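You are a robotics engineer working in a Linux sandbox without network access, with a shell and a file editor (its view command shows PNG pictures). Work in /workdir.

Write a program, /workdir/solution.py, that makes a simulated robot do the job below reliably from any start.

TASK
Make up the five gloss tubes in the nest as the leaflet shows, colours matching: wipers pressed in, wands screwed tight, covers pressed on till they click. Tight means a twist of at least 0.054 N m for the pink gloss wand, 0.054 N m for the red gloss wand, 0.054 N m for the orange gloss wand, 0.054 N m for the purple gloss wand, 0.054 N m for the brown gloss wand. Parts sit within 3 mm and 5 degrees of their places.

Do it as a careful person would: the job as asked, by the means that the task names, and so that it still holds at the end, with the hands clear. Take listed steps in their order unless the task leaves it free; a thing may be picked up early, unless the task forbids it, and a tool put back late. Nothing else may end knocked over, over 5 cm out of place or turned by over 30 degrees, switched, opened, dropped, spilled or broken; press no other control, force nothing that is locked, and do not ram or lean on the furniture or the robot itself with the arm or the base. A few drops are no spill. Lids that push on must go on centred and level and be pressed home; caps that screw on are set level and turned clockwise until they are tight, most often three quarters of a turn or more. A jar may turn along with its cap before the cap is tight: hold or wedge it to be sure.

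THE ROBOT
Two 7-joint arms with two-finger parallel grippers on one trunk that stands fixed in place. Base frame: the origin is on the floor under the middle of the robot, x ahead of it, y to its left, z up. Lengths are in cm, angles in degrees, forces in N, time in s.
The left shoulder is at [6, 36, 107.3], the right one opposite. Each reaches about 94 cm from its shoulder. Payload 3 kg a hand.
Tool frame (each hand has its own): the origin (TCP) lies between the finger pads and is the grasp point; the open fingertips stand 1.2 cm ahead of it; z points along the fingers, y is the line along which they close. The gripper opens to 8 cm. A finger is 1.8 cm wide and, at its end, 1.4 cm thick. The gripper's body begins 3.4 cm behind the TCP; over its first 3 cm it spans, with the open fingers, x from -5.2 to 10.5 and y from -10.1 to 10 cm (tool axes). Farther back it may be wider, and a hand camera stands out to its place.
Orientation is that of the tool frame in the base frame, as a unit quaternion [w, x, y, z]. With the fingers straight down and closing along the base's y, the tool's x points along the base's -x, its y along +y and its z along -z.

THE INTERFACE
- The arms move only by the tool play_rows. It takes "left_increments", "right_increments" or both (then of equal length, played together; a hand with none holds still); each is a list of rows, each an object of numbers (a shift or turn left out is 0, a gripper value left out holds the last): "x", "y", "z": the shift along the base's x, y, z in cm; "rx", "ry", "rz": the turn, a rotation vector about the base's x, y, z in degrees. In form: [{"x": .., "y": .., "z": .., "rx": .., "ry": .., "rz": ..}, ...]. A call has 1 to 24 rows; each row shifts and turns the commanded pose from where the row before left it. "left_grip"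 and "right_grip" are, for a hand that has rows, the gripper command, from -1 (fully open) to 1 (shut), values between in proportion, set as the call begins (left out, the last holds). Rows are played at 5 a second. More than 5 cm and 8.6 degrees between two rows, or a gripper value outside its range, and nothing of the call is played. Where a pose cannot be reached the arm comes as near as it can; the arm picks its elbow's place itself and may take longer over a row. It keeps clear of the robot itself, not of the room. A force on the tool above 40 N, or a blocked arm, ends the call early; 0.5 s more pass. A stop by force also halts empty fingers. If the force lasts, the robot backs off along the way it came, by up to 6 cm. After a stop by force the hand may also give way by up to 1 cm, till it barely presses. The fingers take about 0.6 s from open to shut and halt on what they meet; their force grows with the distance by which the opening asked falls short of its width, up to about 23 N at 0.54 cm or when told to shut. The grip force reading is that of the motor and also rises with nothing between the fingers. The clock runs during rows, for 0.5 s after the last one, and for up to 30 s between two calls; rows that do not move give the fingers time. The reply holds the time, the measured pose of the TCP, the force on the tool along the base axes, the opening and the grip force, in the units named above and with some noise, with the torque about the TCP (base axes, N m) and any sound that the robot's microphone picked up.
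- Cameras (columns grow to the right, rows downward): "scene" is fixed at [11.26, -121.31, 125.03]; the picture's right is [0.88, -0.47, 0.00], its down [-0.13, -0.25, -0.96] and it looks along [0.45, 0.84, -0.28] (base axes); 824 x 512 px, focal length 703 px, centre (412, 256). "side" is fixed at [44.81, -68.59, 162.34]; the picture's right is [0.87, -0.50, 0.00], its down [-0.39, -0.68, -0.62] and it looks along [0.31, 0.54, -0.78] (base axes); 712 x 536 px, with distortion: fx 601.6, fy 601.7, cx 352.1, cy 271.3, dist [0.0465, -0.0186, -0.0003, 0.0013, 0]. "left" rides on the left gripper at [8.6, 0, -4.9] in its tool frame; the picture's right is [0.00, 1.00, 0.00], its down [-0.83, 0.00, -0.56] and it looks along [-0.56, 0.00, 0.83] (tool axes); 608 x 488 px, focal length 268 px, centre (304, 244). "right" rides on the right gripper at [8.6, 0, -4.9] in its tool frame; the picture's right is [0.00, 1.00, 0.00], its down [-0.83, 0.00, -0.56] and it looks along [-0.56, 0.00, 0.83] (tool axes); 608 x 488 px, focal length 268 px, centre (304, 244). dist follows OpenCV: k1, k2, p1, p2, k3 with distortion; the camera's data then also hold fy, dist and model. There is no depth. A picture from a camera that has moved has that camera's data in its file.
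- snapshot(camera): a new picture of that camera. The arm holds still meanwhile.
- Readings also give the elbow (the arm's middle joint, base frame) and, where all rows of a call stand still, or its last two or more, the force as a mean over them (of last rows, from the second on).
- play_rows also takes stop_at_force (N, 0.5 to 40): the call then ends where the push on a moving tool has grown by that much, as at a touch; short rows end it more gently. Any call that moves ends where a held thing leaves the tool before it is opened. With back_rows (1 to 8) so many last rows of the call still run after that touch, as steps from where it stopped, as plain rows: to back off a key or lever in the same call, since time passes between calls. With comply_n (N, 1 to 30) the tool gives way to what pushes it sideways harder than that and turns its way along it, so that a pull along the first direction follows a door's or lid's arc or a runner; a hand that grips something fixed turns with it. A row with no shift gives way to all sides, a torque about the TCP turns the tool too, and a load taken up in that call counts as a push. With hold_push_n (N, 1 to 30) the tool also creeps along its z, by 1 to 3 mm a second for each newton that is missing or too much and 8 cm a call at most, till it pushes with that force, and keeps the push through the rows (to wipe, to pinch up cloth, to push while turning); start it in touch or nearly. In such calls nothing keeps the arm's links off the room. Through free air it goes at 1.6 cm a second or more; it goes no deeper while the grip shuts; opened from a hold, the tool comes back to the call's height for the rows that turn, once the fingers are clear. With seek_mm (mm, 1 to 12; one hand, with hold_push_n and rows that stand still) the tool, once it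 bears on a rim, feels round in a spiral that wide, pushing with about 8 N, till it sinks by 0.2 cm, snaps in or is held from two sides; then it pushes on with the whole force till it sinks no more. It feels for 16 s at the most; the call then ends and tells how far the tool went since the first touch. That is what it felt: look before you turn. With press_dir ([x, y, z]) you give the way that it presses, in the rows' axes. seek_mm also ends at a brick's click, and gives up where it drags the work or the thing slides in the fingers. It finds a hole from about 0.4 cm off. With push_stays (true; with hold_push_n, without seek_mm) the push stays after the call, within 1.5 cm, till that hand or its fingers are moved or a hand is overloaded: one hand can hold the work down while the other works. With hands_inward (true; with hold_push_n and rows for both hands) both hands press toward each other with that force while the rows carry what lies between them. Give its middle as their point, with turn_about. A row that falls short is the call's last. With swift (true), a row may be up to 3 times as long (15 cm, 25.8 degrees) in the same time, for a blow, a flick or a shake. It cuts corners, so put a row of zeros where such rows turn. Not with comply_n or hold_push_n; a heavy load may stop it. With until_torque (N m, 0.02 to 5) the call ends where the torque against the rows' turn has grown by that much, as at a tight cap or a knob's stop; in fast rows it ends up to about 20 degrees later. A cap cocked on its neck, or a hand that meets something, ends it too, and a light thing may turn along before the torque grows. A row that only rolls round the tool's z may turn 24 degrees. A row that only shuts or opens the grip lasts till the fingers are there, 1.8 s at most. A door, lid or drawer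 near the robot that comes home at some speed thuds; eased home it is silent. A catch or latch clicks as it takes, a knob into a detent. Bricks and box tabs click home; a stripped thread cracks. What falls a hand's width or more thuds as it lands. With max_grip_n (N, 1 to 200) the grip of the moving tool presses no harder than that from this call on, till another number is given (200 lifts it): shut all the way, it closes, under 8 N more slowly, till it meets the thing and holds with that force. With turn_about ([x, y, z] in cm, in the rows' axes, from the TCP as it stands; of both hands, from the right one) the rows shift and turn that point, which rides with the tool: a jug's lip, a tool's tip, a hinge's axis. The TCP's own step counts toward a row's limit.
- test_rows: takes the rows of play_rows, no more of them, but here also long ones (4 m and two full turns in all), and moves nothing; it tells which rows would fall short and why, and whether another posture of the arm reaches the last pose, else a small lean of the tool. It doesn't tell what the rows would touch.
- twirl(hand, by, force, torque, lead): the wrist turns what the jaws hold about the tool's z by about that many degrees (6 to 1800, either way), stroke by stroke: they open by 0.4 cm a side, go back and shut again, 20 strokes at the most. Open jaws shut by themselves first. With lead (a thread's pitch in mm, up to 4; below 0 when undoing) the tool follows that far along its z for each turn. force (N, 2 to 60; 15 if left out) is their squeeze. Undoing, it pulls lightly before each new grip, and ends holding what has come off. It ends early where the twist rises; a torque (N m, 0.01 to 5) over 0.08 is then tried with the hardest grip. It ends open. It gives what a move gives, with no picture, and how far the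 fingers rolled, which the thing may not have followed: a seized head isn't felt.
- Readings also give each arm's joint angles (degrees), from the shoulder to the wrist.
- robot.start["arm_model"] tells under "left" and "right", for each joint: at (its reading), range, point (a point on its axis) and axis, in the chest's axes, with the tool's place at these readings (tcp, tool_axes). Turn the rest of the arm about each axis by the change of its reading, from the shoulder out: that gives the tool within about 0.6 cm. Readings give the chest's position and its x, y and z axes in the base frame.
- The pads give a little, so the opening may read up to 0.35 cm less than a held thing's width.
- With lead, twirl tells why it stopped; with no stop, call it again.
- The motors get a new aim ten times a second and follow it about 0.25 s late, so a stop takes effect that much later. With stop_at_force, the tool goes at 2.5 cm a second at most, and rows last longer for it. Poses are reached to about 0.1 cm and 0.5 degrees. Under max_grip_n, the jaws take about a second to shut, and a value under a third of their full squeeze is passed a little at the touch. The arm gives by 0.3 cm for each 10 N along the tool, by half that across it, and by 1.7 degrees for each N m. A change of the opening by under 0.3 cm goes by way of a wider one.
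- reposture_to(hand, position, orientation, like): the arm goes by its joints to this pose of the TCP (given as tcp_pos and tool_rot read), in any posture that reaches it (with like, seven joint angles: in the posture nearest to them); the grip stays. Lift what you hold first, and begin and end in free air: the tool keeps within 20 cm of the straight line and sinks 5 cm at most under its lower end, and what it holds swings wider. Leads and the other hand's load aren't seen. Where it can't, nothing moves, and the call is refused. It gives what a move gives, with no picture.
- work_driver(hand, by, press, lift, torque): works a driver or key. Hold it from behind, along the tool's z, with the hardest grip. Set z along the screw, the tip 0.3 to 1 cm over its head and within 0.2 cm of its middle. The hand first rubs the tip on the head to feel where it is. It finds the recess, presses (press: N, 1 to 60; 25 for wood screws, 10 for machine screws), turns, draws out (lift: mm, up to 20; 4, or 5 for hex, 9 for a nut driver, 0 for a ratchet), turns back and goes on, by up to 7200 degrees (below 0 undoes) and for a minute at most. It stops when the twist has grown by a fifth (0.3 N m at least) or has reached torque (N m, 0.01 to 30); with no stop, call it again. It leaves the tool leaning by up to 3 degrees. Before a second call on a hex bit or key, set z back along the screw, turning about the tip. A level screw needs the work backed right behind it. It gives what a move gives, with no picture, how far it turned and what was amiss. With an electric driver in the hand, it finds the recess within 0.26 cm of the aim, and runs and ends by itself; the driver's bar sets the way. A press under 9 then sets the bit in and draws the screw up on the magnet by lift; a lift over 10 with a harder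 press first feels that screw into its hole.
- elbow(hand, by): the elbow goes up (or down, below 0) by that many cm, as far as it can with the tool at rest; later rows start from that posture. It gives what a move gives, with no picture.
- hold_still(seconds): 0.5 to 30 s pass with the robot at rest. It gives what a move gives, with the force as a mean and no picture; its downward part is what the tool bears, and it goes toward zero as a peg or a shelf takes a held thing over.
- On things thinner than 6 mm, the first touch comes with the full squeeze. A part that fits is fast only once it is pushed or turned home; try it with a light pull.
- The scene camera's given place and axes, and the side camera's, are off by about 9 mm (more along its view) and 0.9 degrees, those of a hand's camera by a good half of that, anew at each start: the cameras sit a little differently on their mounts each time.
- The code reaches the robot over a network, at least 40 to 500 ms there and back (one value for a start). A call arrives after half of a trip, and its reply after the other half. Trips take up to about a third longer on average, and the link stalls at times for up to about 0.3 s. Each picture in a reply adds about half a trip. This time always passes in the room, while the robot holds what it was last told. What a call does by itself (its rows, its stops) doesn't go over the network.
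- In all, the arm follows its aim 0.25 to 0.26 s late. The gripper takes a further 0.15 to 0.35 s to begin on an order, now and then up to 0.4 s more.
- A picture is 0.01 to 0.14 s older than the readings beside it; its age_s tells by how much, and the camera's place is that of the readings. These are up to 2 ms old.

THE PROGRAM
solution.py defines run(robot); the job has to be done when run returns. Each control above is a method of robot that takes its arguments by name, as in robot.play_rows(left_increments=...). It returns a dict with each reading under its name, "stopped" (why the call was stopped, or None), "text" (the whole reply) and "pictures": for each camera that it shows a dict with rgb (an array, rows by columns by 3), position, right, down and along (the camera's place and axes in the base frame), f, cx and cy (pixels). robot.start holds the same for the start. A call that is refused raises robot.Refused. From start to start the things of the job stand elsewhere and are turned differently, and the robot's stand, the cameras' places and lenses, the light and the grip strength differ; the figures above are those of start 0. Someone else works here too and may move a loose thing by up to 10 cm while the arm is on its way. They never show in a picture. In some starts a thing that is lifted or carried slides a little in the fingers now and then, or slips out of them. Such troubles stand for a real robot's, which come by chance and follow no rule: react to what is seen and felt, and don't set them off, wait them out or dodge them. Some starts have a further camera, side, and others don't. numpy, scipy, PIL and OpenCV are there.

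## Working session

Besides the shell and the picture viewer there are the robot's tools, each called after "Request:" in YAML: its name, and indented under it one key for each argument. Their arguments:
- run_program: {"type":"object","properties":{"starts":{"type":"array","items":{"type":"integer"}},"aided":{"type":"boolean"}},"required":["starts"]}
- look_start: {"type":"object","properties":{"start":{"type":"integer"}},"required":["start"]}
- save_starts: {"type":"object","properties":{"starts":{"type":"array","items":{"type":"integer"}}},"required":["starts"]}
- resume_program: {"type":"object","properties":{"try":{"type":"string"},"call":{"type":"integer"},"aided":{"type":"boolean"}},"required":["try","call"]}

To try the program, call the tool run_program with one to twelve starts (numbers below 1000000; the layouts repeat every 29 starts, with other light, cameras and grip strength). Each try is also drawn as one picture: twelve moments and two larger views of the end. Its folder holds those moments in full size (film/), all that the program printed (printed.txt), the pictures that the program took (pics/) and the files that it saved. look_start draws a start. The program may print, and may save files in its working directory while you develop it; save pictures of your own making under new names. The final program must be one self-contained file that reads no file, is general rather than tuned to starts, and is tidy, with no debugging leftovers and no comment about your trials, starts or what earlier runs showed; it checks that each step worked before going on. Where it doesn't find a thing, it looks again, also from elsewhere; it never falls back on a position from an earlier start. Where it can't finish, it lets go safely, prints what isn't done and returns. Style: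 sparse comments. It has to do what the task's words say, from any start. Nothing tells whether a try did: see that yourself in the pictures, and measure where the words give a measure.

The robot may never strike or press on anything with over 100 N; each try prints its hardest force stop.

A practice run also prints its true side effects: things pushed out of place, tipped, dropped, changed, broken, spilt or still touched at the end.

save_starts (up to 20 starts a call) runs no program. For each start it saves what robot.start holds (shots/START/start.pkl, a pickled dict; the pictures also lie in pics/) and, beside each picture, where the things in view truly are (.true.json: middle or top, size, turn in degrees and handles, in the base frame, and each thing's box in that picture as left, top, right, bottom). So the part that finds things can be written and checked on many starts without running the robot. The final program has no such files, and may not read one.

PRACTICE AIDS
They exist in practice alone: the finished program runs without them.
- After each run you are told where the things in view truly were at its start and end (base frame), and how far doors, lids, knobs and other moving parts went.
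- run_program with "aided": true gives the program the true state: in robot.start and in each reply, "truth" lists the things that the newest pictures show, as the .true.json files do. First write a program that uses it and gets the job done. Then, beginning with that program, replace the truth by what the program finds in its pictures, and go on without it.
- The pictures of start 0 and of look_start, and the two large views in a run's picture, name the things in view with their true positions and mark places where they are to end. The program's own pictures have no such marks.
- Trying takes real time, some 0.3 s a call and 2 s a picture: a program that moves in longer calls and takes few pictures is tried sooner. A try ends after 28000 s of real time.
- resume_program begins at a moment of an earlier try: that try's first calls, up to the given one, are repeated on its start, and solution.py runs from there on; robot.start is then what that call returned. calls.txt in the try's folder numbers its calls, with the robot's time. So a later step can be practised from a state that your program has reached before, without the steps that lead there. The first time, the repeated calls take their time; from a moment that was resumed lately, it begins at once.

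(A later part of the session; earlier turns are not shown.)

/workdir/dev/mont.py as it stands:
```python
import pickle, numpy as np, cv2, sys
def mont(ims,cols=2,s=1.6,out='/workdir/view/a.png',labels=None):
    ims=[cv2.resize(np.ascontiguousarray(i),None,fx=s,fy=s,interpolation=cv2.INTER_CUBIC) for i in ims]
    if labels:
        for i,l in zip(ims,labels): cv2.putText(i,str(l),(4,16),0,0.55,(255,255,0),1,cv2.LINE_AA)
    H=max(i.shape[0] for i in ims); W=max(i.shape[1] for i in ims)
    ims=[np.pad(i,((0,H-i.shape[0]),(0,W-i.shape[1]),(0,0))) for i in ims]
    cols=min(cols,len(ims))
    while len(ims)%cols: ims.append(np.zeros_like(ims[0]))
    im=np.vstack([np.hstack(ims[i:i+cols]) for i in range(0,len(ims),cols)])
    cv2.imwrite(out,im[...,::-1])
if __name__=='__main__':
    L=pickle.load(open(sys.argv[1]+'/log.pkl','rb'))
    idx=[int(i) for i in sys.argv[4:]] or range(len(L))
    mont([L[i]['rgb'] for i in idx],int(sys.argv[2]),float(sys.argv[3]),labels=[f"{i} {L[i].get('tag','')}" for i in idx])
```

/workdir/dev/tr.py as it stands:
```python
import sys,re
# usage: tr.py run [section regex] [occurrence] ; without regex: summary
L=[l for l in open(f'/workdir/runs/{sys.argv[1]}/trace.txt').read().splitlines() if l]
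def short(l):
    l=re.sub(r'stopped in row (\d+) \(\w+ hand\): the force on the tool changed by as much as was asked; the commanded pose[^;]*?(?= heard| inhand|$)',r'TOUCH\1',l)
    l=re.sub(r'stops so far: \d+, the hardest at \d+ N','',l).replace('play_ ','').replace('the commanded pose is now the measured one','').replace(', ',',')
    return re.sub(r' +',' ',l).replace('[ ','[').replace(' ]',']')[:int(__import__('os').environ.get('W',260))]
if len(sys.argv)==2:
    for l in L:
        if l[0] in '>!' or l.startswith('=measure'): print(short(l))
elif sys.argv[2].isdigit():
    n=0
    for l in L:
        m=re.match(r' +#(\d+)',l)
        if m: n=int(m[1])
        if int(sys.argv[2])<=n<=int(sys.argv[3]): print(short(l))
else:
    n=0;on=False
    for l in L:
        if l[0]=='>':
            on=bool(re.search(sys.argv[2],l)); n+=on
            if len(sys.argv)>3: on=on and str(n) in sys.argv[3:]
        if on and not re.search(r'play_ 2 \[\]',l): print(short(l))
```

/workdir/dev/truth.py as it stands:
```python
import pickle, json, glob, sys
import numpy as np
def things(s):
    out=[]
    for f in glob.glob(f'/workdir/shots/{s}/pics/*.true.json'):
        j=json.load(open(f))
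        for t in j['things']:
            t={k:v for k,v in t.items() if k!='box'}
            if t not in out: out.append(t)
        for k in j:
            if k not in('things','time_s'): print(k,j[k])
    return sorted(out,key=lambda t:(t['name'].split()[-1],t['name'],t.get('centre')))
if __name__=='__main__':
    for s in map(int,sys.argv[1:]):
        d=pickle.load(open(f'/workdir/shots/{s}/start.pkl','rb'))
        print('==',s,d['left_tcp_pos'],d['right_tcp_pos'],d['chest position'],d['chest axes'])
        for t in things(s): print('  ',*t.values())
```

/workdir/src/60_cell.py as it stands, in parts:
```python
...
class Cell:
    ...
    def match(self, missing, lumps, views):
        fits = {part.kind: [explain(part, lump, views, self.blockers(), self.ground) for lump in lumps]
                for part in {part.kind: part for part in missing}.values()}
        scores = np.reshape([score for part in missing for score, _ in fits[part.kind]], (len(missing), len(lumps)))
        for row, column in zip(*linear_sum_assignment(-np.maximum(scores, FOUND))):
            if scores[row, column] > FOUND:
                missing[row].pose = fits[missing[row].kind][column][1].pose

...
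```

```bash
cd /workdir; cat src/40_find.py
```

```text
# ---------------------------------------------------------------- finding the parts

def balance_white(views, board):
    spots = board.out([(x, y, 0.01) for x in (-12, -8, 9, 13) for y in range(-34, 35, 2)])
    for arm in {view.arm for view in views}:
        colours = [view.sample(view.project(spots))[view.shows(spots)] for view in views if view.arm is arm]
        arm.white = np.median(np.concatenate(colours), 0) / BOARD_TINT


def outline(view, kind, pose, blockers):
    """The visible outline: points in the part's frame, their pixels and outward normals."""
    hulls, pieces = [], []
    for solid in kind.solids:
        pixels = view.project(pose.out(solid))
        order = cv2.convexHull(pixels.astype(np.float32), returnPoints=False)[:, 0]
        sides = np.roll(pixels[order], -1, 0) - pixels[order]
        hulls.append((solid[order], pixels[order], sides, unit(sides[:, ::-1] * (1, -1))))
    for corners, pixels, sides, normals in hulls:
        run = np.r_[0, np.cumsum(np.linalg.norm(sides, axis=1))]
        spacing = max(2.0, run[-1] / 120)
        share, index = np.modf(np.interp(np.arange(spacing / 2, run[-1], spacing), run, np.arange(len(run))))
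        share, index = share[:, None], index.astype(int)
        piece = np.c_[corners[index] * (1 - share) + np.roll(corners, -1, 0)[index] * share,
                      pixels[index] + sides[index] * share, normals[index]]
        for _, others, _, facing in hulls:
            if others is not pixels:
                piece = piece[(((piece[:, 3:5] + piece[:, 5:])[:, None] - others) * facing).sum(2).max(1) > 0]
        pieces.append(piece)
    rows = np.concatenate(pieces)
    points = pose.out(rows[:, :3])
    rows = rows[view.shows(points + 0.3 * unit(view.eye - points), blockers)]
    return rows[:, :3], rows[:, 3:5], rows[:, 5:]


def best_views(views, point, blockers, count=8):
    around = point + 0.9 * np.r_[np.eye(3), -np.eye(3)]
    views = [view for view in views if view.shows(around, blockers).sum() >= 3]
    return sorted(views, key=lambda view: np.linalg.norm(view.eye - point))[:count]


def agreement(part, views, blockers, slack=0.15):
    """The share of the outline that shows as an edge, with the part's colour on its inside only."""
    steps = [np.zeros(4)]
    for view in views:
        _, pixels, normals = outline(view, part.kind, part.pose, blockers)
        if len(pixels):
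            reach = normals * max(1.5, slack * view.focal / np.linalg.norm(view.eye - part.middle))
            inner, outer = view.sample(pixels - reach), view.sample(pixels + reach)
            edge = ramp(np.linalg.norm(inner - outer, axis=1) / np.linalg.norm(inner + outer + 0.01, axis=1), 0.07, 0.2)
            inner, outer = (view.sample(pixels + side * reach, view.silhouette(part)) for side in (-1, 1))
            if part.kind is WIPER:
                steps.append(np.tanh(np.maximum(inner - outer, 0)))
            else:
                steps.append(np.maximum(inner, edge * min(0.7, 3 * inner.mean())) - outer)
    return float(np.concatenate(steps).mean())


def hollowness(part, views, blockers, top, radii):
    """Samples from -1 to 1 of how far one end of the part shows as a light ring around a dark hole."""
    height, facing = top * part.kind.length, part.pose.axes[:, 2] * (1 if top else -1)
    steps = [np.zeros(2)]
    for view in views:
        hole, ring = (part.pose.out(cylinder(radius, height, height)) for radius in radii)
        seen = view.shows(ring, blockers) & (unit(view.eye - ring) @ facing > 0.45)
        image = view.silhouette(part) if part.kind is WIPER else np.log(view.hsv[..., 2])
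        dark, light = (view.sample(view.project(circle), image) for circle in (hole, ring))
        steps.append(np.tanh(2 * (light - dark))[seen])
    return np.concatenate(steps)


def likeness(part, views, blockers):
    """The agreement of a loose part, with what else speaks for its way up."""
    extra = 0.04 * (part.pose.lean in (0, 90))
    if part.kind is WIPER:
        extra = 0.4 * np.r_[hollowness(part, views, blockers, False, (0.2, 0.38)),
                            hollowness(part, views, blockers, True, (0.3, 0.54))].mean()
    return agreement(part, views, blockers) + extra


def right_shade(part, views):
    """Tells white from the board's grey, and orange from brown, which has its hue but is duller."""
    points = np.concatenate([part.middle + (part.pose.out(part.kind.solids[0]) - part.middle) * k for k in (0.2, 0.5, 0.8)])
    _, saturation, value = np.percentile(np.hstack([view.hsv_at(points) for view in views]), 75, axis=1)
    vividness = 10 * (saturation - 0.86) + math.log(value)
    return {"white": saturation < 0.24, "orange": vividness > -0.2, "brown": vividness < 0.2}.get(part.colour, True)


def measure_outline(view, part, blockers, reach_cm):
    points, pixels, normals = outline(view, part.kind, part.pose, blockers)
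    if not len(points):
        return points, pixels, normals
    reach = math.ceil(max(1.5, reach_cm * view.focal / np.linalg.norm(view.eye - part.middle)))
    offsets, colours = view.profiles(pixels, normals, reach)
    mask = view.profiles(pixels, normals, reach, view.silhouette(part))[1]
    step = np.clip(np.roll(mask, 8, 1) - np.roll(mask, -8, 1), 0, 1)
    strength = np.linalg.norm(slope(colours), axis=2)
    found, height, index = peaks(offsets, strength, step ** 2 / (1 + (offsets / reach) ** 2))
    rows = np.arange(len(step))
    clear = (height > 0.08 * np.linalg.norm(colours[rows, index], axis=1)) & (step[rows, index] > 0.4)
    return points[clear], (pixels + found[:, None] * normals)[clear], normals[clear]


def measure_rims(view, part, blockers, reach_cm):
    points = np.concatenate([cylinder(radius, part.kind.length, 0)[:24] for radius in part.kind.rims])
    places = part.pose.out(points)
    points = points[view.shows(places, blockers) & (unit(view.eye - places) @ part.pose.axes[:, 2] > 0.4)]
    if not len(points):
        return points, points[:, :2], points[:, :2]
    pixels = view.project(part.pose.out(points))
    normals = unit(view.project(part.pose.out(points + 0.01 * np.cross(UP, points))) - pixels)[:, ::-1] * (1, -1)
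    reach = math.ceil(max(1.0, reach_cm * view.focal / np.linalg.norm(view.eye - part.middle)))
    offsets, colours = view.profiles(pixels, normals, reach)
    found, height, index = peaks(offsets, np.linalg.norm(slope(colours), axis=2), 1 / (1 + 4 * (offsets / reach) ** 2))
    clear = height > 0.1 * np.linalg.norm(colours[np.arange(len(colours)), index], axis=1)
    return points[clear], (pixels + found[:, None] * normals)[clear], normals[clear]


def fit_part(part, views, blockers, freedom, reaches):
    """The part, moved onto its outlines; freedom's rows are likely changes of x, y, z, yaw and lean."""
    start, amounts = np.r_[part.middle, part.pose.yaw, part.pose.lean], np.zeros(len(freedom))

    def moved(amounts):
        values = start + amounts @ freedom
        return part.centred(values[:3], *values[3:])

    def misfit(amounts, measured):
        pose = moved(amounts).pose
        return np.concatenate([((view.project(pose.out(points)) - pixels) * normals).sum(1)
                               for view, points, pixels, normals in measured] + [[0.0]])

    for reach in reaches:
        measures = (measure_outline, measure_rims) if reach < 0.15 else (measure_outline,)
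        measured = [(view, *measure(view, moved(amounts), blockers, reach)) for view in views for measure in measures]
        for _ in range(4):
            errors = misfit(amounts, measured)
            slopes = np.array([misfit(amounts + 0.01 * row, measured) - errors for row in np.eye(len(freedom))]) / 0.01
            weighted = slopes / (1 + (errors / (0.4 + 4 * reach)) ** 2)
            amounts = amounts - np.linalg.solve(weighted @ slopes.T + 4 * np.eye(len(freedom)), weighted @ errors + 4 * amounts)
    return moved(amounts)


def freedom_of(part):
    if part.pose.plumb or part.kind is COVER and abs(part.pose.lean) == 90:
        return np.diag([1.0, 1.0, 0.02, 20.0 * (part.kind is TUBE or not part.pose.plumb), 0.0])[:4]
    return np.diag([1.0, 1.0, 0.03, 20.0, 1.0] if part.kind is WIPER else [1.0, 1.0, 0.5, 20.0, 10.0])


def pose_in_hand(part, held, views):
    """Where the part now is in the fingers; the given pose, unless it has clearly slid."""
    down, grip = -views[-1].tool.axes[2], part.kind.grip * UP
    views, expected = [view.from_hand() for view in views], replace(part, pose=held)

    def slid(by, turn):
        return replace(part, pose=Pose(Pose(held.out(grip) + by, 0, held.lean + turn).out(-grip), 0, held.lean + turn))

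    across = (0.04 + 0.3 * abs(down[0])) * np.cross(down, (0, 1, 0))
    freedom = np.array([np.r_[slid(by, turn).middle - expected.middle, 0, turn]
                        for by, turn in ((0.5 * down, 0), (across, 0), ((0, 0.05, 0), 0), (0, 4))])
    guesses = [slid(by * down, turn) for by in np.arange(-0.3, part.kind.slide, 0.3) for turn in (0, -6, 6, -14, 14, -25, 25)]
    guesses.sort(key=lambda guess: -agreement(guess, views, (), 0.15))
    fits = [fit_part(guess, views, (), freedom, (0.2, 0.15, 0.08, 0.05)) for guess in [expected] + guesses[:2]]
    best = max(fits, key=lambda fit: agreement(fit, views, (), 0.06))
    clearly = agreement(best, views, (), 0.12) > agreement(expected, views, (), 0.12) + 0.12
    return best.pose if clearly and np.linalg.norm(best.pose.pos - held.pos) > 0.3 else held


def right_way_round(cover, views, blockers):
    """The cover, turned end for end if its gold band and its opening show at the other end."""
    ring = cylinder(COVER.width / 2, 0.27, COVER.length - 0.27)
    points, facing = cover.pose.out(ring), unit(ring * (1, 1, 0)) @ cover.pose.axes.T
    leads = [np.zeros(2)]
    for view in views:
        seen = view.shows(points, blockers) & ((unit(view.eye - points) * facing).sum(1) > 0.35)
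        golden = ramp(wrap(view.hsv_at(points)[0] - COLOURS[cover.colour][0]), 0, 20).reshape(2, -1)
        leads.append((golden[0] - golden[1])[seen.reshape(2, -1).all(0)])
    bottom, top = (hollowness(cover, views, blockers, end, (0.4, 0.96)).mean() for end in (False, True))
    if 2 * np.concatenate(leads).mean() + bottom - top > (-0.45 if cover.pose.lean == 0 else 0):
        return cover
    return replace(cover, pose=Pose(cover.pose.out(COVER.length * UP), cover.pose.yaw + 180, 180 - cover.pose.lean))


def coloured_lumps(views, colour, board, known):
    """Lumps of space that have the colour in nearly every view, without the known boxes."""
    cell, blockers = 0.5, furniture(board)
    grid = np.stack(np.meshgrid(*(np.arange(a, b, cell) for a, b in zip(*SEARCH)), indexing="ij"), -1)
    points = board.out(grid.reshape(len(grid), -1, 3)).astype(np.float32)
    hits = sum(cv2.remap(view.mask(COLOURS[colour]), view.project(points).astype(np.float32), None, cv2.INTER_NEAREST)
               for view in views)
    index = np.flatnonzero(hits > 1.9)
    points = points.reshape(-1, 3)[index]
    yes, votes = np.zeros(len(points)), np.zeros(len(points))
    for view in views:
        seen = np.flatnonzero(view.shows(points, blockers))
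        hsv = view.hsv_at(points[seen])
        mine, others = tint(hsv, COLOURS[colour]), np.max([tint(hsv, COLOURS[name]) for name in COLOURS if name != colour], 0)
        yes[seen] += mine
        votes[seen] += mine + (1 - mine) * (1 - 0.8 * others)
    solid = (yes > 1.9) & (yes > 0.66 * votes)
    for box in blockers + known:
        solid[solid] = box.distance(points[solid]) > 0.3
    volume = np.zeros(grid.shape[:3], bool)
    volume.flat[index[solid]] = True
    labels, count = ndimage.label(volume)
    lumps = [points[labels.flat[index] == k + 1] for k in range(count)]
    return sorted((lump for lump in lumps if len(lump) * cell ** 3 > 1.5), key=len, reverse=True)[:8]


def ends(lump):
    """What lies at either end of a lump that may be two parts side by side."""
    along = lump[:, :2] @ np.linalg.eigh(np.cov(lump[:, :2].T))[1][:, 1]
    return [lump[along < along.min() + 2.3], lump[along > along.max() - 2.3]] if np.ptp(along) > 3.2 else [lump]


def white_specks(views, board, known):
    """Small bright spots just above the ground, without the known boxes; each as a lump of one point."""
    grid = np.stack(np.meshgrid(*(np.arange(a, b, 0.2) for a, b in np.transpose(SEARCH)[:2]), 0.0, indexing="ij"), -1)[:, :, 0]
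    for low, high in SUPPORTS:
        grid[((grid > low) & (grid < high))[..., :2].all(-1), 2] = high[2] + 1.0
    points, total, count = board.out(grid), 0.0, 1.0
    for view in views:
        _, saturation, value = cv2.split(view.sample(view.project(points), view.hsv))
        bright = ramp(ndimage.white_tophat(np.log(value), 9), 0.05, 0.4) * ramp(saturation, 0.4, 0.25)
        seen = view.shows(points, furniture(board)) & (np.linalg.norm(points - view.eye, axis=-1) < 45)
        total, count = total + seen * ndimage.gaussian_filter(bright, 1.8), count + seen
    spots = np.minimum(*(ndimage.white_tophat(total / count, bar) for bar in ((1, 11), (11, 1))))
    tops = (spots == ndimage.maximum_filter(spots, 7)) & (spots > 0.12)
    found = points[tops][np.argsort(-spots[tops])]
    return [point[None] for point in found if all(box.distance(point) > 0.3 for box in known)][:8]


def poses_for(kind, lump, ground):
    """The ways a part of this kind could stand, lie or lean in the lump."""
    middle = lump.mean(0)
    turns = [(yaw, lean) for lean in kind.leans for yaw in (range(0, 360, 20) if 0 < lean < 180 else (0,))]
    if kind is TUBE:
        axis = np.linalg.eigh(np.cov(lump.T))[1][:, 2]
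        turns += [(30, 0), (60, 0)]
        turns += [(math.degrees(math.atan2(y, x)), math.degrees(math.acos(z))) for x, y, z in (axis, -axis) if abs(z) < 0.98]
    body = np.concatenate(kind.solids if kind is WIPER else kind.solids[:1])
    poses = []
    for yaw, lean in turns:
        pose = Pose(Pose(middle, yaw, lean).out(-body.mean(0)), yaw, lean)
        heights = pose.out(body)[:, 2]
        sunk = ground(middle) - heights.min()
        poses.append(pose.raised(sunk) if abs(sunk) < max(1.2, 0.4 * np.ptp(heights)) else pose)
    return poses


def explain(part, lump, views, blockers, ground):
    """The part's best fit to the lump, and how well it agrees with the pictures."""
    views = best_views(views, lump.mean(0), blockers)
    if not views:
        return 0.0, part
    guesses = [replace(part, pose=pose) for pose in poses_for(part.kind, lump, ground)]
    slack = min(0.45, part.kind.length / 6)
    guesses.sort(key=lambda guess: -agreement(guess, views[:4], blockers, slack))
    best_by_lean = [next(guess for guess in guesses if guess.pose.lean == lean) for lean in part.kind.leans]
    fits = [fit_part(guess, views, blockers, freedom_of(guess), (max(0.3, 1.6 * slack), 0.8 * slack, 0.15, 0.08))
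            for guess in (guesses if part.kind is WIPER else dict.fromkeys(guesses[:3] + best_by_lean))]
    score, best = max(((likeness(fit, views, blockers), fit) for fit in fits), key=lambda pair: pair[0])
    if not right_shade(best, views) or any(box.distance(best.middle) < 0.3 for box in blockers):
        return 0.0, best
    return score, right_way_round(best, views, blockers) if part.kind is COVER else best
```

```bash
cd /workdir; W=200 python dev/tr.py 035_start140 | sed -n 199,237p; W=190 python dev/tr.py 035_start140 '^>pick red cover|^>insert red cover' 4 5 | grep -v pic | head -50 | tail -42
```

```text
=measure red cover True agree 0.38 at [62.37 -12.24 85.96] 289.5 79.8 moved [0.02 -0.54 0.08] 1.4 err [0.32 -0.32 -0.43]
>insert red cover 1 right skew None cost 10.7 from [63.03 -13.82 87.03] 468 -45 to [62.47 -0.25 85.4] 90 34
!MOVED #1798 red tube [62.6,-0.9,80.4] 2 -> [62.5,-0.9,81.7] 2
!MOVED #1798 red wand [62.6,-0.8,81.3] 2 -> [62.5,-0.9,82.5] 2
!MOVED #1800 red tube [62.4,-0.9,81.7] 2 -> [62.5,-0.9,81.0] 1
!MOVED #1800 red wand [62.4,-0.9,82.6] 2 -> [62.5,-0.9,81.8] 1
!MOVED #1803 red tube [62.5,-0.9,81.1] 1 -> [62.5,-1.0,80.4] 0
!MOVED #1803 red wand [62.5,-0.9,81.9] 1 -> [62.5,-1.0,81.2] 0
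!MOVED #1827 red tube [62.5,-0.9,80.4] 2 -> [62.5,-1.0,81.5] 1
!MOVED #1827 red wand [62.5,-0.9,81.3] 2 -> [62.5,-1.0,82.4] 1
!MOVED #1829 red tube [62.4,-1.0,81.7] 1 -> [62.5,-0.9,81.0] 2
!MOVED #1829 red wand [62.4,-0.9,82.5] 1 -> [62.5,-0.9,81.8] 2
!MOVED #1831 red tube [62.4,-0.8,80.9] 3 -> [62.5,-1.0,80.4] 0
!MOVED #1831 red wand [62.4,-0.8,81.8] 3 -> [62.5,-1.0,81.2] 0
!MOVED #1837 red tube [62.5,-0.9,80.4] 2 -> [62.4,-0.9,81.6] 1
!MOVED #1837 red wand [62.5,-0.9,81.3] 2 -> [62.4,-0.9,82.4] 1
!MOVED #1839 red tube [62.5,-0.9,81.6] 1 -> [62.5,-1.0,81.0] 1
!MOVED #1839 red wand [62.5,-0.9,82.4] 2 -> [62.5,-0.9,81.8] 1
!MOVED #1842 red tube [62.5,-1.0,80.9] 1 -> [62.5,-1.0,80.4] 0
!MOVED #1842 red wand [62.5,-0.9,81.7] 1 -> [62.5,-1.0,81.2] 0
!MOVED #1859 red tube [62.5,-0.9,80.4] 1 -> [62.4,-1.0,81.5] 1
!MOVED #1859 red wand [62.5,-0.9,81.2] 1 -> [62.4,-1.0,82.4] 1
!MOVED #1860 red tube [62.4,-1.0,81.5] 1 -> [62.5,-0.7,81.6] 4
!MOVED #1860 red wand [62.4,-1.0,82.4] 1 -> [62.5,-0.7,82.4] 5
!MOVED #1862 red tube [62.5,-0.7,81.5] 6 -> [62.6,-0.9,80.4] 0
!MOVED #1862 red wand [62.5,-0.6,82.3] 6 -> [62.6,-0.9,81.2] 0
!MOVED #1868 red tube [62.5,-1.0,80.4] 0 -> [62.5,-1.0,81.4] 1
!MOVED #1868 red wand [62.5,-1.0,81.2] 1 -> [62.5,-1.1,82.2] 1
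!insert red cover 1: it would not go in
!MOVED #1870 red tube [62.5,-1.1,81.3] 1 -> [62.2,-1.8,84.0] 6
!MOVED #1870 red wand [62.5,-1.1,82.1] 1 -> [62.2,-1.8,84.8] 6
>put_back 
>put_down 
!MOVED #1871 red tube [62.2,-1.8,84.0] 6 -> [62.4,-1.0,82.9] 20
!MOVED #1871 red wand [62.2,-1.8,84.8] 6 -> [62.4,-0.7,83.6] 20
!MOVED #1872 red tube [62.4,-1.0,82.9] 20 -> [69.1,-1.7,76.9] 90
!MOVED #1872 red wand [62.4,-0.7,83.6] 20 -> [69.3,-0.9,76.9] 90
!MOVED #1879 red cover [62.8,-13.6,87.0] 64 -> [63.2,-13.5,86.5] 64
!MOVED #1880 red cover [63.2,-13.5,86.5] 64 -> [78.9,-11.3,76.1] 90
 #1782 t3268.9 r 4 [5] [63. -14.3 86.97] 109.3 -45.8 F[-0.3,-0.3,0.6] T0.02 o3.0 
 #1783 t3271.8 r 6 [7,1.0] [63.03 -14.29 87.] 109.7 -45.8 F[-1.6,1.0,3.0] T0.01 o2.11 
 #1784 t3273.8 r 6 [200] [63.01 -14.29 87.01] 109.5 -45.8 F[-0.3,-0.6,0.1] T0.01 o2.09 
 #1785 t3276.1 r 7 [] [63.19 -14.36 88.2] 109.5 -45.8 F[0.4,0.2,0.1] T-0.02 o2.09 inhand [0.63 0.02 0.14] tilt 64
 #1786 t3278.0 r 5 [] [63.08 -14.34 91.78] 109.5 -45.8 F[-0.1,0.7,0.0] T0.0 o2.09 inhand [0.62 0.02 0.17] tilt 64
>insert red cover 1 right skew None cost 10.7 from [63.03 -13.82 87.03] 468 -45 to [62.47 -0.25 85.4] 90 34
 #1788 t3283.1 r 19 [] [62.2 6.73 91.62] 90.1 33.9 F[0.0,0.0,0.2] T0.01 o2.09 inhand [0.63 0. 0.16] tilt 16
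 #1791 t3286.1 r 6 [] [62.49 -0.11 91.43] 90.1 33.9 F[-0.2,-0.3,-0.6] T0.01 o2.09 inhand [0.67 -0.01 0.18] tilt 16
 #1793 t3289.2 r 8 [4] [62.58 -0.36 88.06] 90.1 33.9 F[0.6,0.1,0.0] T0.0 o2.09 inhand [0.65 -0.02 0.12] tilt 16
 #1794 t3290.9 r 4 [4] [62.49 -0.3 87.53] 90.1 33.9 F[-0.1,-0.1,0.2] T-0.01 o2.09 inhand [0.66 -0.01 0.17] tilt 16
 #1795 t3293.7 r 12 [4] [62.53 -0.33 87.18] 90.2 34.1 F[0.8,0.2,1.3] T-0.01 o2.09 TOUCH10 inhand [0.66 0.03 0.23] tilt 16
 #1796 t3295.8 r 16 [6] [62.57 -0.26 86.74] 90.1 33.7 F[0.1,0.1,1.2] T0.01 o2.09 TOUCH6 inhand [0.64 0.07 0.14] tilt 16
 #1797 t3297.6 r 13 [6] [62.61 -0.25 86.69] 90.1 34.1 F[0.4,-0.4,0.6] T0.01 o2.09 TOUCH4 inhand [0.66 0.01 0.09] tilt 16
!MOVED #1798 red tube [62.6,-0.9,80.4] 2 -> [62.5,-0.9,81.7] 2
!MOVED #1798 red wand [62.6,-0.8,81.3] 2 -> [62.5,-0.9,82.5] 2
 #1798 t3299.4 r 5 [] [62.52 -0.29 88.03] 90.2 34.1 F[-0.3,0.8,0.1] T0.01 o2.09 inhand [0.66 0.02 0.17] tilt 16
 #1799 t3300.7 r 2 [4] [62.39 -0.33 88.14] 90.2 34.1 F[-0.1,0.0,0.2] T0.0 o2.09 inhand [0.62 -0.01 0.12] tilt 16
!MOVED #1800 red tube [62.4,-0.9,81.7] 2 -> [62.5,-0.9,81.0] 1
!MOVED #1800 red wand [62.4,-0.9,82.6] 2 -> [62.5,-0.9,81.8] 1
 #1800 t3302.6 r 5 [4] [62.5 -0.35 87.46] 90.1 33.7 F[0.5,-0.5,-0.4] T0.0 o2.09 inhand [0.64 0. 0.12] tilt 16
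 #1801 t3304.2 r 4 [] [62.56 -0.35 87.64] 90.2 33.7 F[-0.3,-0.3,0.1] T-0.04 o2.09 inhand [0.63 0.06 0.13] tilt 16
 #1802 t3305.9 r 4 [] [62.53 -0.34 87.68] 90.2 33.7 F[0.7,-0.1,-0.4] T-0.01 o2.09 inhand [0.58 0.03 0.18] tilt 16
!MOVED #1803 red tube [62.5,-0.9,81.1] 1 -> [62.5,-1.0,80.4] 0
!MOVED #1803 red wand [62.5,-0.9,81.9] 1 -> [62.5,-1.0,81.2] 0
 #1803 t3307.6 r 4 [] [62.42 -0.26 87.59] 90.2 33.7 F[0.4,-0.8,0.2] T-0.01 o2.09 inhand [0.61 0.02 0.18] tilt 16
 #1804 t3310.7 r 13 [4] [62.37 -0.31 87.22] 90.1 33.8 F[-0.4,-0.6,0.8] T-0.01 o2.09 TOUCH11 inhand [0.67 -0.03 0.18] tilt 16
 #1805 t3312.3 r 4 [] [62.44 -0.21 87.94] 89.8 33.9 F[-0.1,0.5,-0.3] T-0.02 o2.09 inhand [0.6 0.04 0.11] tilt 16
 #1806 t3313.6 r 2 [4] [62.5 -0.26 88.06] 89.8 34.0 F[0.0,0.2,-0.5] T0.0 o2.09 inhand [0.65 -0. 0.12] tilt 16
 #1807 t3315.2 r 4 [4] [62.39 -0.19 87.66] 89.8 33.9 F[0.4,0.7,-0.3] T0.02 o2.09 inhand [0.67 -0.01 0.14] tilt 16
 #1808 t3316.9 r 4 [] [62.34 -0.3 87.53] 89.8 33.9 F[-0.1,0.6,-0.2] T-0.01 o2.09 inhand [0.66 -0.06 0.17] tilt 16
 #1809 t3318.6 r 4 [] [62.53 -0.3 87.56] 90.2 34.2 F[-0.4,-0.3,0.8] T0.03 o2.09 inhand [0.69 0.03 0.15] tilt 16
 #1810 t3321.6 r 13 [4] [62.49 -0.27 87.2] 90.2 34.2 F[-0.1,0.6,1.1] T0.0 o2.09 TOUCH11 inhand [0.63 -0.01 0.18] tilt 16
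 #1811 t3323.3 r 4 [] [62.54 -0.33 88.02] 90.1 34.2 F[0.4,-0.2,0.2] T0.01 o2.09 inhand [0.61 0.04 0.14] tilt 16
 #1812 t3324.5 r 2 [4] [62.48 -0.21 88.] 90.1 34.2 F[0.4,-0.7,-0.1] T-0.03 o2.09 inhand [0.58 -0.02 0.15] tilt 16
 #1813 t3326.2 r 4 [4] [62.43 -0.14 87.45] 90.1 33.7 F[0.5,-0.2,-0.7] T-0.06 o2.09 inhand [0.62 0.03 0.12] tilt 16
 #1814 t3327.9 r 4 [] [62.55 -0.18 87.56] 90.1 33.7 F[-0.4,0.4,-0.5] T0.0 o2.09 inhand [0.66 -0.05 0.13] tilt 16
 #1815 t3329.5 r 4 [] [62.41 -0.25 87.56] 90.1 33.7 F[0.4,-0.2,0.5] T0.0 o2.09 inhand [0.64 0.01 0.12] tilt 16
 #1816 t3331.2 r 4 [] [62.43 -0.24 87.58] 90.1 33.7 F[-0.2,-0.3,0.0] T0.02 o2.09 inhand [0.64 0.03 0.09] tilt 16
 #1817 t3333.9 r 13 [4] [62.38 -0.2 87.25] 90.1 33.7 F[0.5,0.3,1.3] T0.01 o2.09 TOUCH9 inhand [0.59 -0.02 0.1] tilt 16
 #1818 t3335.6 r 4 [] [62.37 -0.23 87.96] 90.1 34.1 F[0.0,1.1,-0.2] T0.01 o2.09 inhand [0.63 -0.03 0.11] tilt 16
 #1819 t3336.8 r 2 [4] [62.43 -0.35 88.08] 90.3 34.1 F[0.2,-0.3,-0.5] T0.03 o2.09 inhand [0.6 0.03 0.18] tilt 16
 #1820 t3338.5 r 4 [4] [62.54 -0.46 87.6] 90.3 34.1 F[0.0,-0.2,-0.1] T0.0 o2.09 inhand [0.62 0.04 0.17] tilt 16
```

```bash
cd /workdir; W=210 python dev/tr.py 035_start141 '^>pick brown tube' 1 2 3 5| grep -v pic | grep -v '0.275' | head -50
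```

```text
=measure brown tube True agree 0.91 at [46.22 -2.08 75.84] 91.4 0.0 moved [0.05 -0.02 -0.01] -0.3 err [0.02 0.02 -0.06]
 #68 t101.2 r 3 [] [46.24 -2.09 86.47] 91.3 0.2 F[-0.3,0.1,0.2] T-0.05 o2.9 
 #69 t104.1 r 12 [5] [46.13 -2.11 81.42] 91.3 0.3 F[-0.2,0.6,0.2] T0.02 o2.9 
 #70 t105.7 r 5 [5] [46.2 -2.04 80.75] 91.3 -0.2 F[-0.5,-0.7,0.2] T-0.02 o2.9 
 #71 t108.4 r 6 [7,1.0] [46.21 -2.04 80.76] 91.3 -0.2 F[0.0,0.2,0.3] T0.03 o1.99 
 #72 t110.2 r 6 [200] [46.21 -2.04 80.76] 91.3 -0.2 F[0.6,0.3,0.7] T0.05 o1.98 
 #73 t112.1 r 7 [] [46.23 -2.06 81.95] 91.1 -0.2 F[0.3,0.3,-0.5] T-0.02 o1.98 inhand [0.01 0.03 0.07] tilt 0
 #74 t115.2 r 10 [] [46.23 -2.08 93.38] 91.1 0.2 F[-0.3,0.4,-0.1] T0.0 o0.0 stopped in row 10 (right hand): the held thing left the tool; inhand [-0.01 0.13 -12.56] tilt 0
 #75 t116.3 l 3 [] [38.03 50.43 110.01] -20.3 -0.0 F[0.2,0.4,0.2] T0.0 o3.01 
 #76 t117.5 r 3 [] [46.23 -2.09 93.38] 91.1 0.2 F[0.4,-0.3,-0.1] T0.01 o0.0 
 #78 t121.5 r 17 [] [38.12 -49.66 110.14] 20.3 0.0 F[-0.2,-0.1,-0.4] T-0.01 o0.0 
=measure brown tube True agree 0.93 at [46.12 -2.2 75.83] -2.3 0.0 moved [0.04 -0.04 -0.01] -1.1 err [0.02 -0. -0.07]
 #281 t413.5 r 3 [] [46.15 -2.18 86.45] -2.2 -0.1 F[-0.4,1.1,0.3] T0.01 o2.91 
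 #282 t416.4 r 12 [5] [46.18 -2.06 81.23] -2.2 -0.1 F[0.0,-0.3,0.4] T-0.01 o2.91 
 #283 t417.8 r 4 [5] [46.15 -2.13 80.67] -2.2 -0.1 F[-0.3,0.6,-0.5] T0.03 o2.91 
 #284 t420.7 r 6 [7,1.0] [46.15 -2.13 80.69] -2.3 -0.1 F[0.6,-0.1,0.1] T0.01 o2.0 
 #285 t422.5 r 6 [200] [46.15 -2.13 80.69] -2.3 -0.1 F[0.0,0.6,0.1] T0.0 o1.99 
 #286 t424.4 r 7 [] [46.19 -2.17 81.86] -2.3 -0.1 F[-0.4,0.7,0.3] T0.0 o1.99 inhand [-0.06 -0.03 0.1] tilt 0
 #287 t427.0 r 10 [] [46.16 -2.15 93.18] -2.3 0.2 F[0.3,-1.2,-0.4] T0.01 o0.0 stopped in row 10 (right hand): the held thing left the tool; inhand [1.22 5.3 -15.12] tilt 90
 #288 t428.1 l 3 [] [37.85 50.23 109.97] -20.0 0.3 F[0.1,0.1,-0.5] T0.03 o0.0 
 #289 t429.3 r 3 [] [46.16 -2.15 93.17] -2.3 0.2 F[0.1,0.7,-0.5] T0.02 o0.0 
 #291 t433.3 r 17 [] [37.91 -49.86 110.38] 19.9 0.0 F[-0.3,-0.2,-0.3] T0.01 o0.0 
=measure brown tube True agree 0.93 at [47.21 -0.57 76.86] 85.0 89.6 moved [0.08 -0. 0.01] 0.2 err [0.03 0.02 -0.02]
 #361 t510.7 r 3 [] [47.61 4.3 86.4] 84.7 35.9 F[-0.9,1.0,-0.4] T-0.02 o2.9 
 #362 t514.9 r 18 [5] [47.56 4.35 78.3] 84.7 35.9 F[0.4,0.7,-0.5] T0.01 o2.9 
 #363 t516.4 r 5 [5] [47.61 4.4 77.63] 85.1 36.2 F[-0.7,0.4,-0.2] T-0.02 o2.9 
 #364 t519.4 r 6 [7,1.0] [47.6 4.41 77.62] 85.1 36.2 F[0.7,0.6,-0.7] T-0.01 o2.0 
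 #365 t521.1 r 6 [200] [47.6 4.41 77.62] 85.1 36.2 F[0.1,0.2,-0.3] T-0.02 o1.94 
 #366 t523.1 r 7 [] [47.59 4.4 78.88] 85.1 36.2 F[0.7,0.0,0.0] T0.02 o1.94 inhand [-0.06 -0.03 -0.1] tilt 90
 #367 t525.0 r 10 [] [47.64 4.24 86.73] 85.1 35.9 F[0.6,-0.6,0.9] T-0.03 o0.0 stopped in row 7 (right hand): the held thing left the tool; inhand [5.44 0.14 -7.28] tilt 90
 #368 t526.2 l 3 [] [37.93 49.86 110.28] -19.9 0.1 F[0.7,-0.8,0.0] T0.0 o3.0 
 #369 t527.3 r 3 [] [47.52 4.34 86.77] 85.0 36.1 F[0.1,0.1,-0.8] T0.01 o0.0 
 #371 t532.9 r 24 [] [42.19 -41.18 104.79] 19.8 -0.1 F[-0.9,0.6,-0.2] T0.02 o0.0 
 #372 t534.7 r 6 [] [37.85 -50. 110.38] 19.9 0.0 F[-0.1,0.5,0.3] T-0.03 o0.0 
=measure brown tube True agree 0.89 at [47.7 2.06 76.75] 80.0 77.5 moved [0.1 0.02 -0.11] 0.3 err [0.03 0.02 -0.05]
 #524 t719.8 r 3 [] [48.48 6.94 86.84] 80.2 43.9 F[-0.8,0.1,-0.1] T-0.03 o2.91 
 #525 t723.8 r 17 [5] [48.58 6.9 79.16] 80.2 43.9 F[-0.5,0.2,0.1] T-0.02 o2.91 
 #526 t725.3 r 5 [5] [48.5 6.95 78.61] 80.2 43.9 F[0.1,0.1,-0.5] T0.04 o2.91 
 #527 t728.9 r 6 [7,1.0] [48.5 6.95 78.6] 80.2 43.9 F[0.3,-0.4,-0.4] T0.0 o1.98 
 #528 t730.6 r 6 [200] [48.5 6.95 78.6] 80.2 43.9 F[-0.2,-0.3,0.2] T-0.04 o1.98 
 #529 t732.6 r 7 [] [48.5 6.92 79.66] 80.2 43.9 F[-0.5,0.1,-0.9] T0.02 o1.98 inhand [-0.13 -0.04 -0.] tilt 79
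 #530 t735.1 r 10 [] [48.5 6.99 91.31] 80.2 43.9 F[-0.6,-0.3,0.5] T0.01 o1.98 inhand [-0.07 -0.04 -0.02] tilt 79
```

```bash
cd /workdir; python - <<'E'
import glob,re,collections,os
C=collections.Counter(); N=collections.Counter(); A=collections.defaultdict(list); runs=0
for f in sorted(glob.glob('runs/0[1-3]*/trace.txt')):
    L=open(f).read().splitlines(); skew=None; ev=[]
    for l in L:
        m=re.match(r'>pick (\w+) (\w+) .*?(skew (\S+))? cost',l)
        if m: skew=m[4]; N[m[2]]+=1; kind=m[2]
        if re.match(r'!(pick|insert|put_down).*(slipped|left the tool)',l) and skew in (None,'None','0'): C[kind]+=1; ev.append(kind+':'+l.split()[0][1:])
        m=re.match(r'=measure (\w+) (\w+) True agree (\S+)',l)
        if m and f>'runs/026': A[m[2]].append(float(m[3]))
    if ev: print(f[5:-10],ev)
print(C,N)
import numpy as np
for k,v in A.items(): print(k,len(v),np.sort(v)[:14],np.median(v))
E
cat dev/off.py | head -50
```

```text
015_start30 ['wiper:insert']
019_start31 ['wiper:insert']
019_start32 ['tube:pick', 'tube:insert']
028_start11 ['tube:insert']
029_start11 ['cover:pick']
030_start41 ['tube:pick']
030_start88 ['cover:pick']
031_start110 ['tube:insert']
032_start201 ['wiper:insert', 'wiper:put_down']
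034_start129 ['tube:pick', 'tube:pick']
035_start141 ['tube:pick', 'tube:pick', 'tube:pick', 'tube:pick', 'cover:pick']
035_start146 ['cover:pick']
Counter({'tube': 11, 'wiper': 4, 'cover': 4}) Counter({'tube': 558, 'wiper': 516, 'cover': 408, 'wand': 394})
tube 336 [0.76 0.78 0.79 0.83 0.84 0.84 0.84 0.84 0.84 0.84 0.84 0.85 0.85 0.86] 0.95
wiper 307 [0.48 0.57 0.58 0.6  0.61 0.63 0.76 0.81 0.81 0.83 0.85 0.89 0.89 0.9 ] 0.95
wand 263 [0.75 0.85 0.85 0.89 0.9  0.91 0.91 0.91 0.91 0.92 0.92 0.92 0.92 0.92] 0.98
cover 269 [0.38 0.74 0.76 0.77 0.77 0.78 0.78 0.78 0.78 0.79 0.79 0.79 0.79 0.8 ] 0.91
import glob, sys, pickle, time, json
sys.path.insert(0,'/workdir/dev')
from mont import mont
for f in sorted(glob.glob('/workdir/src/*.py')): exec(compile(open(f).read(),f,'exec'))
np.set_printoptions(precision=2,suppress=True,linewidth=160)

from truth import things
def load(path):
    L=pickle.load(open(path+'/log.pkl','rb'))
    readings=dict(L[0]['readings'])
    arms={n:Arm(None,n,readings) for n in('left','right')}
    views=[]
    for p in L:
        readings.update(p['readings']); v=View(p,arms[p['cam']]); v.rgb=p['rgb']; v.tag=p.get('tag',''); views.append(v)
    return L,arms,views
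def true_things(L):
    out={}
    for p in L:
        for t in p['readings'].get('truth') or []:
            out[(t['name'],tuple(t['centre']) if t['name']=='wiper' else 0)]=t
    return list(out.values())
def true_board(T):
    r=[t for t in T if t['name']=='red gloss wand'][0]['centre']
    return np.array([r[0]+10,r[1]+21.5,75.9])
SURVEYS=[0,1,6,9,10,13,15,18,20,21,25,26]
KIND={k.name:k for k in KINDS}
def true_pose(t):
    k=KIND[t['name'].split()[-1]]
    p=Pose(t['centre'],t['yaw'],t['tilt']); return k,Pose(p.out((0,0,-k.length/2)),p.yaw,p.lean)
def prepared(s):
    L,arms,views=load(f'/workdir/runs/011_start{s}')
    b,m=calibrate(views,guess_board(views[:2]),[3,2,1.2,.6,.25,.12,.08])
    return L,arms,views,b
class _R: pass
def job_for(L,arms,b):
    r=_R(); r.start=L[0]['readings']; j=Job(r); j.arms=list(arms.values()); j.board=b; return j
def crop(v,part,R=40,z=3,bl=(),c=None):
    u,w=np.clip(v.project(part.middle if c is None else c),R,v.size-R).astype(int)
    im=cv2.resize(v.rgb[w-R:w+R,u-R:u+R],None,fx=z,fy=z,interpolation=cv2.INTER_CUBIC)
    if part:
        for q in outline(v,part.kind,part.pose,bl)[1]: cv2.circle(im,tuple(np.round((q-(u-R,w-R)+.5)*z-.5).astype(int).tolist()),0,(0,255,0),1)
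    return im
class Log:
    def __init__(s,run):
        s.L=pickle.load(open(f'/workdir/runs/{run}/log.pkl','rb'))
    def view(s,i):
        p=dict(s.L[i]); p['rgb']=cv2.imdecode(p['rgb'],1); a=Arm(None,p['cam'],dict(p['readings']))
        last=[q for q in s.L if q['cam']==p['cam']][-1]; a.mount,a.white=last['mount'],last['white']
        v=View(p,a); v.rgb=p['rgb']; v.tag=p['tag']; return v
    def job(s,i):
```

```bash
cd /workdir; for r in 140 142 143 144 145; do echo == $r; grep '^= .* wand' runs/035_start$r/trace.txt | tail -n +6 | uniq; W=170 python dev/tr.py 035_start$r | grep -B2 'did not close\|slipped' ; done; grep -n 'hardest' runs/035_start142/trace.txt | head -1 | cut -c1-300
```

```text
== 140
= red wand [13.62  8.49  1.  ] 153 91
= pink wand [  5.13 -25.84   0.9 ] 89 90
= red wand [-8.21 14.21  0.99] 245 91
== 142
= purple wand [ -4.97 -21.58   0.49] 0 0
= orange wand [  9.21 -13.16   0.99] 96 91
= orange wand [ 12.79 -11.01   0.98] 156 91
=measure orange wand True agree 0.92 at [64.82 -29.16 76.91] 97.2 91.1 moved [0.08 -0.01 0.06] 0.8 err [0.04 -0.09 0.04]
!MOVED #845 orange wand [64.3,-25.3,76.8] 90 -> [64.7,-25.4,76.8] 89
!pick orange wand: the fingers did not close on it
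== 143
= brown wand [14.97  1.07  0.94] 212 90
= pink wand [10.87  3.82  6.84] 222 146
= pink wand [11.87  8.57  1.02] 233 91
= brown wand [15.48 -2.67  0.99] 153 91
=measure brown wand True agree 0.96 at [75.48 5.07 76.84] 212.3 90.4 moved [0.01 -0.01 0.05] 0.0 
!MOVED #732 pink wand [69.8,6.4,79.5] 146 -> [70.0,9.5,76.8] 90
!pick brown wand: the fingers did not close on it
== 144
= orange wand [15.83 -1.41  0.87] 108 90
= pink wand [  3.02 -13.98   0.92] 207 90
= orange wand [-6.87  9.18  0.95] 229 90
= orange wand [-3.8  16.65  0.94] 235 90
= orange wand [ -4.63 -10.4    0.97] 161 90
= pink wand [  4.8  -13.8    0.93] 212 90
= pink wand [  1.37 -13.49   1.02] 269 91
=measure orange wand True agree 0.89 at [43.68 3.24 76.9] 228.6 90.5 moved [-0. 0.01 0.05] 0.0 err [0.07 0.09 0.07]
!MOVED #834 orange wand [41.1,0.3,76.8] 90 -> [44.5,7.5,76.8] 90
!pick orange wand: the fingers did not close on it
--
=measure pink wand True agree 0.96 at [53.53 -19.95 76.88] 206.8 90.3 moved [-0.04 -0.02 0.06] -0.1 err [0.04 0.03 0.06]
!MOVED #1128 pink wand [50.1,-21.7,76.8] 90 -> [51.6,-21.6,76.8] 90
!pick pink wand: it slipped out of the fingers
--
=measure pink wand True agree 0.92 at [55.31 -19.79 76.97] 211.7 90.8 moved [-0.03 -0.03 0.14] -0.1 err [-0.03 0.02 0.12]
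!MOVED #1208 pink wand [52.0,-21.7,76.8] 90 -> [51.9,-23.2,76.8] 89
!pick pink wand: the fingers did not close on it
== 145
= brown wand [  3.94 -22.18   0.85] 54 89
= orange wand [  9.91 -21.45   0.5 ] 0 0
683:   #727 t1259.7 r play_ 4 [5] [ 50.65 -37.64  83.13] 45.0 -0.3 F[0.7, 0.8, 0.3] T0.0 o2.71 stops so far: 1, the hardest at 40 N stopped in row 4 (right hand): the force on the tool passed its limit at 40 N (the readings are from after the stop); the commanded pose is now the measured one 
```

```bash
cd /workdir; W=260 python dev/tr.py 035_start142 722 733; grep -n "MOVED.*purple wand" runs/035_start142/trace.txt; W=200 python dev/tr.py 035_start142 841 848; grep -h "hardest" runs/03[0-5]*/trace.txt | grep "passed its limit" | cut -c1-130
```

```text
 #723 t1254.4 r 6 [0.32499999999999996] [50.35 -37.38 87.59] 45.0 -0.3 F[0.3,0.5,0.2] T0.0 o2.71 
 #724 pic 99
=measure purple wand True agree 0.98 at [50.48 -37.57 76.36] 0.0 0.0 moved [-0.06 -0.01 0.] 0.0 err [-0.02 -0.07 -0.04]
 #725 t1255.9 r 3 [] [50.43 -37.56 87.68] 45.0 -0.3 F[-0.6,-0.2,0.0] T0.0 o2.71 
 #726 t1258.3 r 9 [5] [50.56 -37.64 83.73] 45.0 -0.3 F[-1.2,0.1,0.1] T-0.02 o2.71 
 #727 t1259.7 r 4 [5] [50.65 -37.64 83.13] 45.0 -0.3 F[0.7,0.8,0.3] T0.0 o2.71 stopped in row 4 (right hand): the force on the tool passed its limit at 40 N (the readings are from after the stop); 
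 #728 t1262.6 r 6 [7,1.0] [50.65 -37.63 83.14] 45.0 -0.3 F[-0.2,0.1,-0.2] T0.0 o1.8 
 #729 t1264.4 r 6 [200] [50.65 -37.63 83.14] 45.0 -0.3 F[-0.3,-0.9,-0.4] T-0.01 o1.76 
 #730 t1266.4 r 7 [] [50.55 -37.56 84.33] 45.0 -0.3 F[0.0,-0.6,-0.3] T0.0 o1.76 inhand [0.15 0.01 0.05] tilt 0
 #731 t1268.8 r 9 [] [50.36 -37.66 94.46] 45.0 0.2 F[0.2,-0.1,-0.6] T-0.02 o1.76 inhand [0.03 0.01 0.02] tilt 1
>insert purple wand 3 right skew None cost 1.2 from [50.54 -37.56 83.26] 45 0 to [57.53 -20.98 84.87] 60 0
 #733 t1271.8 r 11 [] [61.05 -14.88 94.45] 59.9 -0.1 F[0.5,-0.1,-0.1] T0.04 o1.76 inhand [0.04 0.03 0.03] tilt 0
460:!MOVED #477 purple wand [50.6, -37.4, 91.6] 0 -> [50.5, -37.5, 80.2] 0
705:!MOVED #750 purple wand [57.5, -21.0, 81.8] 0 -> [57.5, -21.0, 81.2] 0
 #841 pic 122
=measure orange wand True agree 0.92 at [64.82 -29.16 76.91] 97.2 91.1 moved [0.08 -0.01 0.06] 0.8 err [0.04 -0.09 0.04]
 #842 t1461.8 r 3 [] [64.52 -25.51 87.24] 156.9 0.1 F[0.4,-0.3,-0.2] T0.01 o7.62 
 #843 t1466.5 r 20 [5] [64.71 -25.54 78.06] 156.9 0.4 F[0.2,0.9,-0.7] T-0.04 o7.62 
 #844 t1467.9 r 4 [5] [64.69 -25.55 77.53] 156.9 0.4 F[-0.4,0.3,-0.4] T-0.02 o7.62 
!MOVED #845 orange wand [64.3,-25.3,76.8] 90 -> [64.7,-25.4,76.8] 89
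 #845 t1474.5 r 6 [7,1.0] [64.8 -25.48 77.61] 156.7 0.5 F[3.1,0.5,-0.1] T-0.06 o0.65 
 #846 t1476.4 r 6 [10] [64.84 -25.53 77.62] 156.8 0.4 F[4.4,0.9,-0.1] T-0.12 o0.47 
 #847 t1479.4 r 6 [200,-0.9749999999999999] [64.85 -25.53 77.62] 156.8 0.4 F[-0.4,-0.4,0.0] T-0.03 o7.86 
 #848 t1480.6 r 3 [] [64.77 -25.57 77.63] 157.3 0.4 F[0.2,0.6,0.6] T-0.03 o7.86 
!pick orange wand: the fingers did not close on it
   #551 t821.0 r play_ 6 [200] [ 50.61 -26.95  77.85] -87.6 35.7 F[0.9, 0.1, 0.3] T0.01 o0.0 stops so far: 1, the hardest at 40 N 
   #933 t1472.5 l play_ 24 [2.5] [49.2   6.72 77.14] -135.0 -0.0 F[1.0, -0.9, 0.4] T0.01 o1.14 stops so far: 1, the hardest at 40 
   #727 t1259.7 r play_ 4 [5] [ 50.65 -37.64  83.13] 45.0 -0.3 F[0.7, 0.8, 0.3] T0.0 o2.71 stops so far: 1, the hardest at 40 N st
```

```bash
cd /workdir; python - <<'E'
import glob,re,collections,os
C=collections.Counter()
for f in sorted(glob.glob('runs/03*/trace.txt')):
    L=open(f).read().splitlines(); ctx=''
    for l in L:
        if l[:1]=='>': ctx=l
        if 'stopped in row' in l and 'left the tool' not in l and ctx.startswith(('>pick','>screw')):
            print(f[5:-10],ctx[:100].replace('  ',' '),'|',re.sub(r' +',' ',l[:75]))
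E
```

```text
031_start105 >pick purple tube right skew 0 cost 0.1 from [42.17 13.57 79.46] 57 0 to [ 61.03 -15.85 81.16] 89 0 |  #1995 t4067.9 r play_ 4 [5] [41.95 13.44 79.89] 53.8 0.1 F[0.3, 0.2, -0.
031_start108 >pick white wiper right skew 0 cost 12.7 from [ 50.54 -26.64 77.47] 277 36 to [61.57 -1.05 84.83] 0 |  #551 t821.0 r play_ 6 [200] [ 50.61 -26.95 77.85] -87.6 35.7 F[0.9, 0.1
032_start201 >pick white wiper left skew -60 cost 3.7 from [57.58 22.06 77.42] 283 0 to [48.99 4.02 77.57] 255 0 |  #451 t814.2 l play_ 18 [5] [57.75 22.03 78.71] -59.8 0.1 F[-0.2, 0.2, 1.
033_start120 >pick white wiper left skew None cost 5.2 from [64.8  6.94 80.7 ] 426 0 to [49.54 5.16 77.56] 270  |  #910 t1639.8 l play_ 13 [5] [64.93 6.91 81.5 ] 66.0 -0.0 F[0.2, -1.2, 0
035_start142 >pick purple wand right skew None cost 1.2 from [ 50.54 -37.56 83.26] 45 0 to [ 57.53 -20.98 84.87 |  #727 t1259.7 r play_ 4 [5] [ 50.65 -37.64 83.13] 45.0 -0.3 F[0.7, 0.8, 
```

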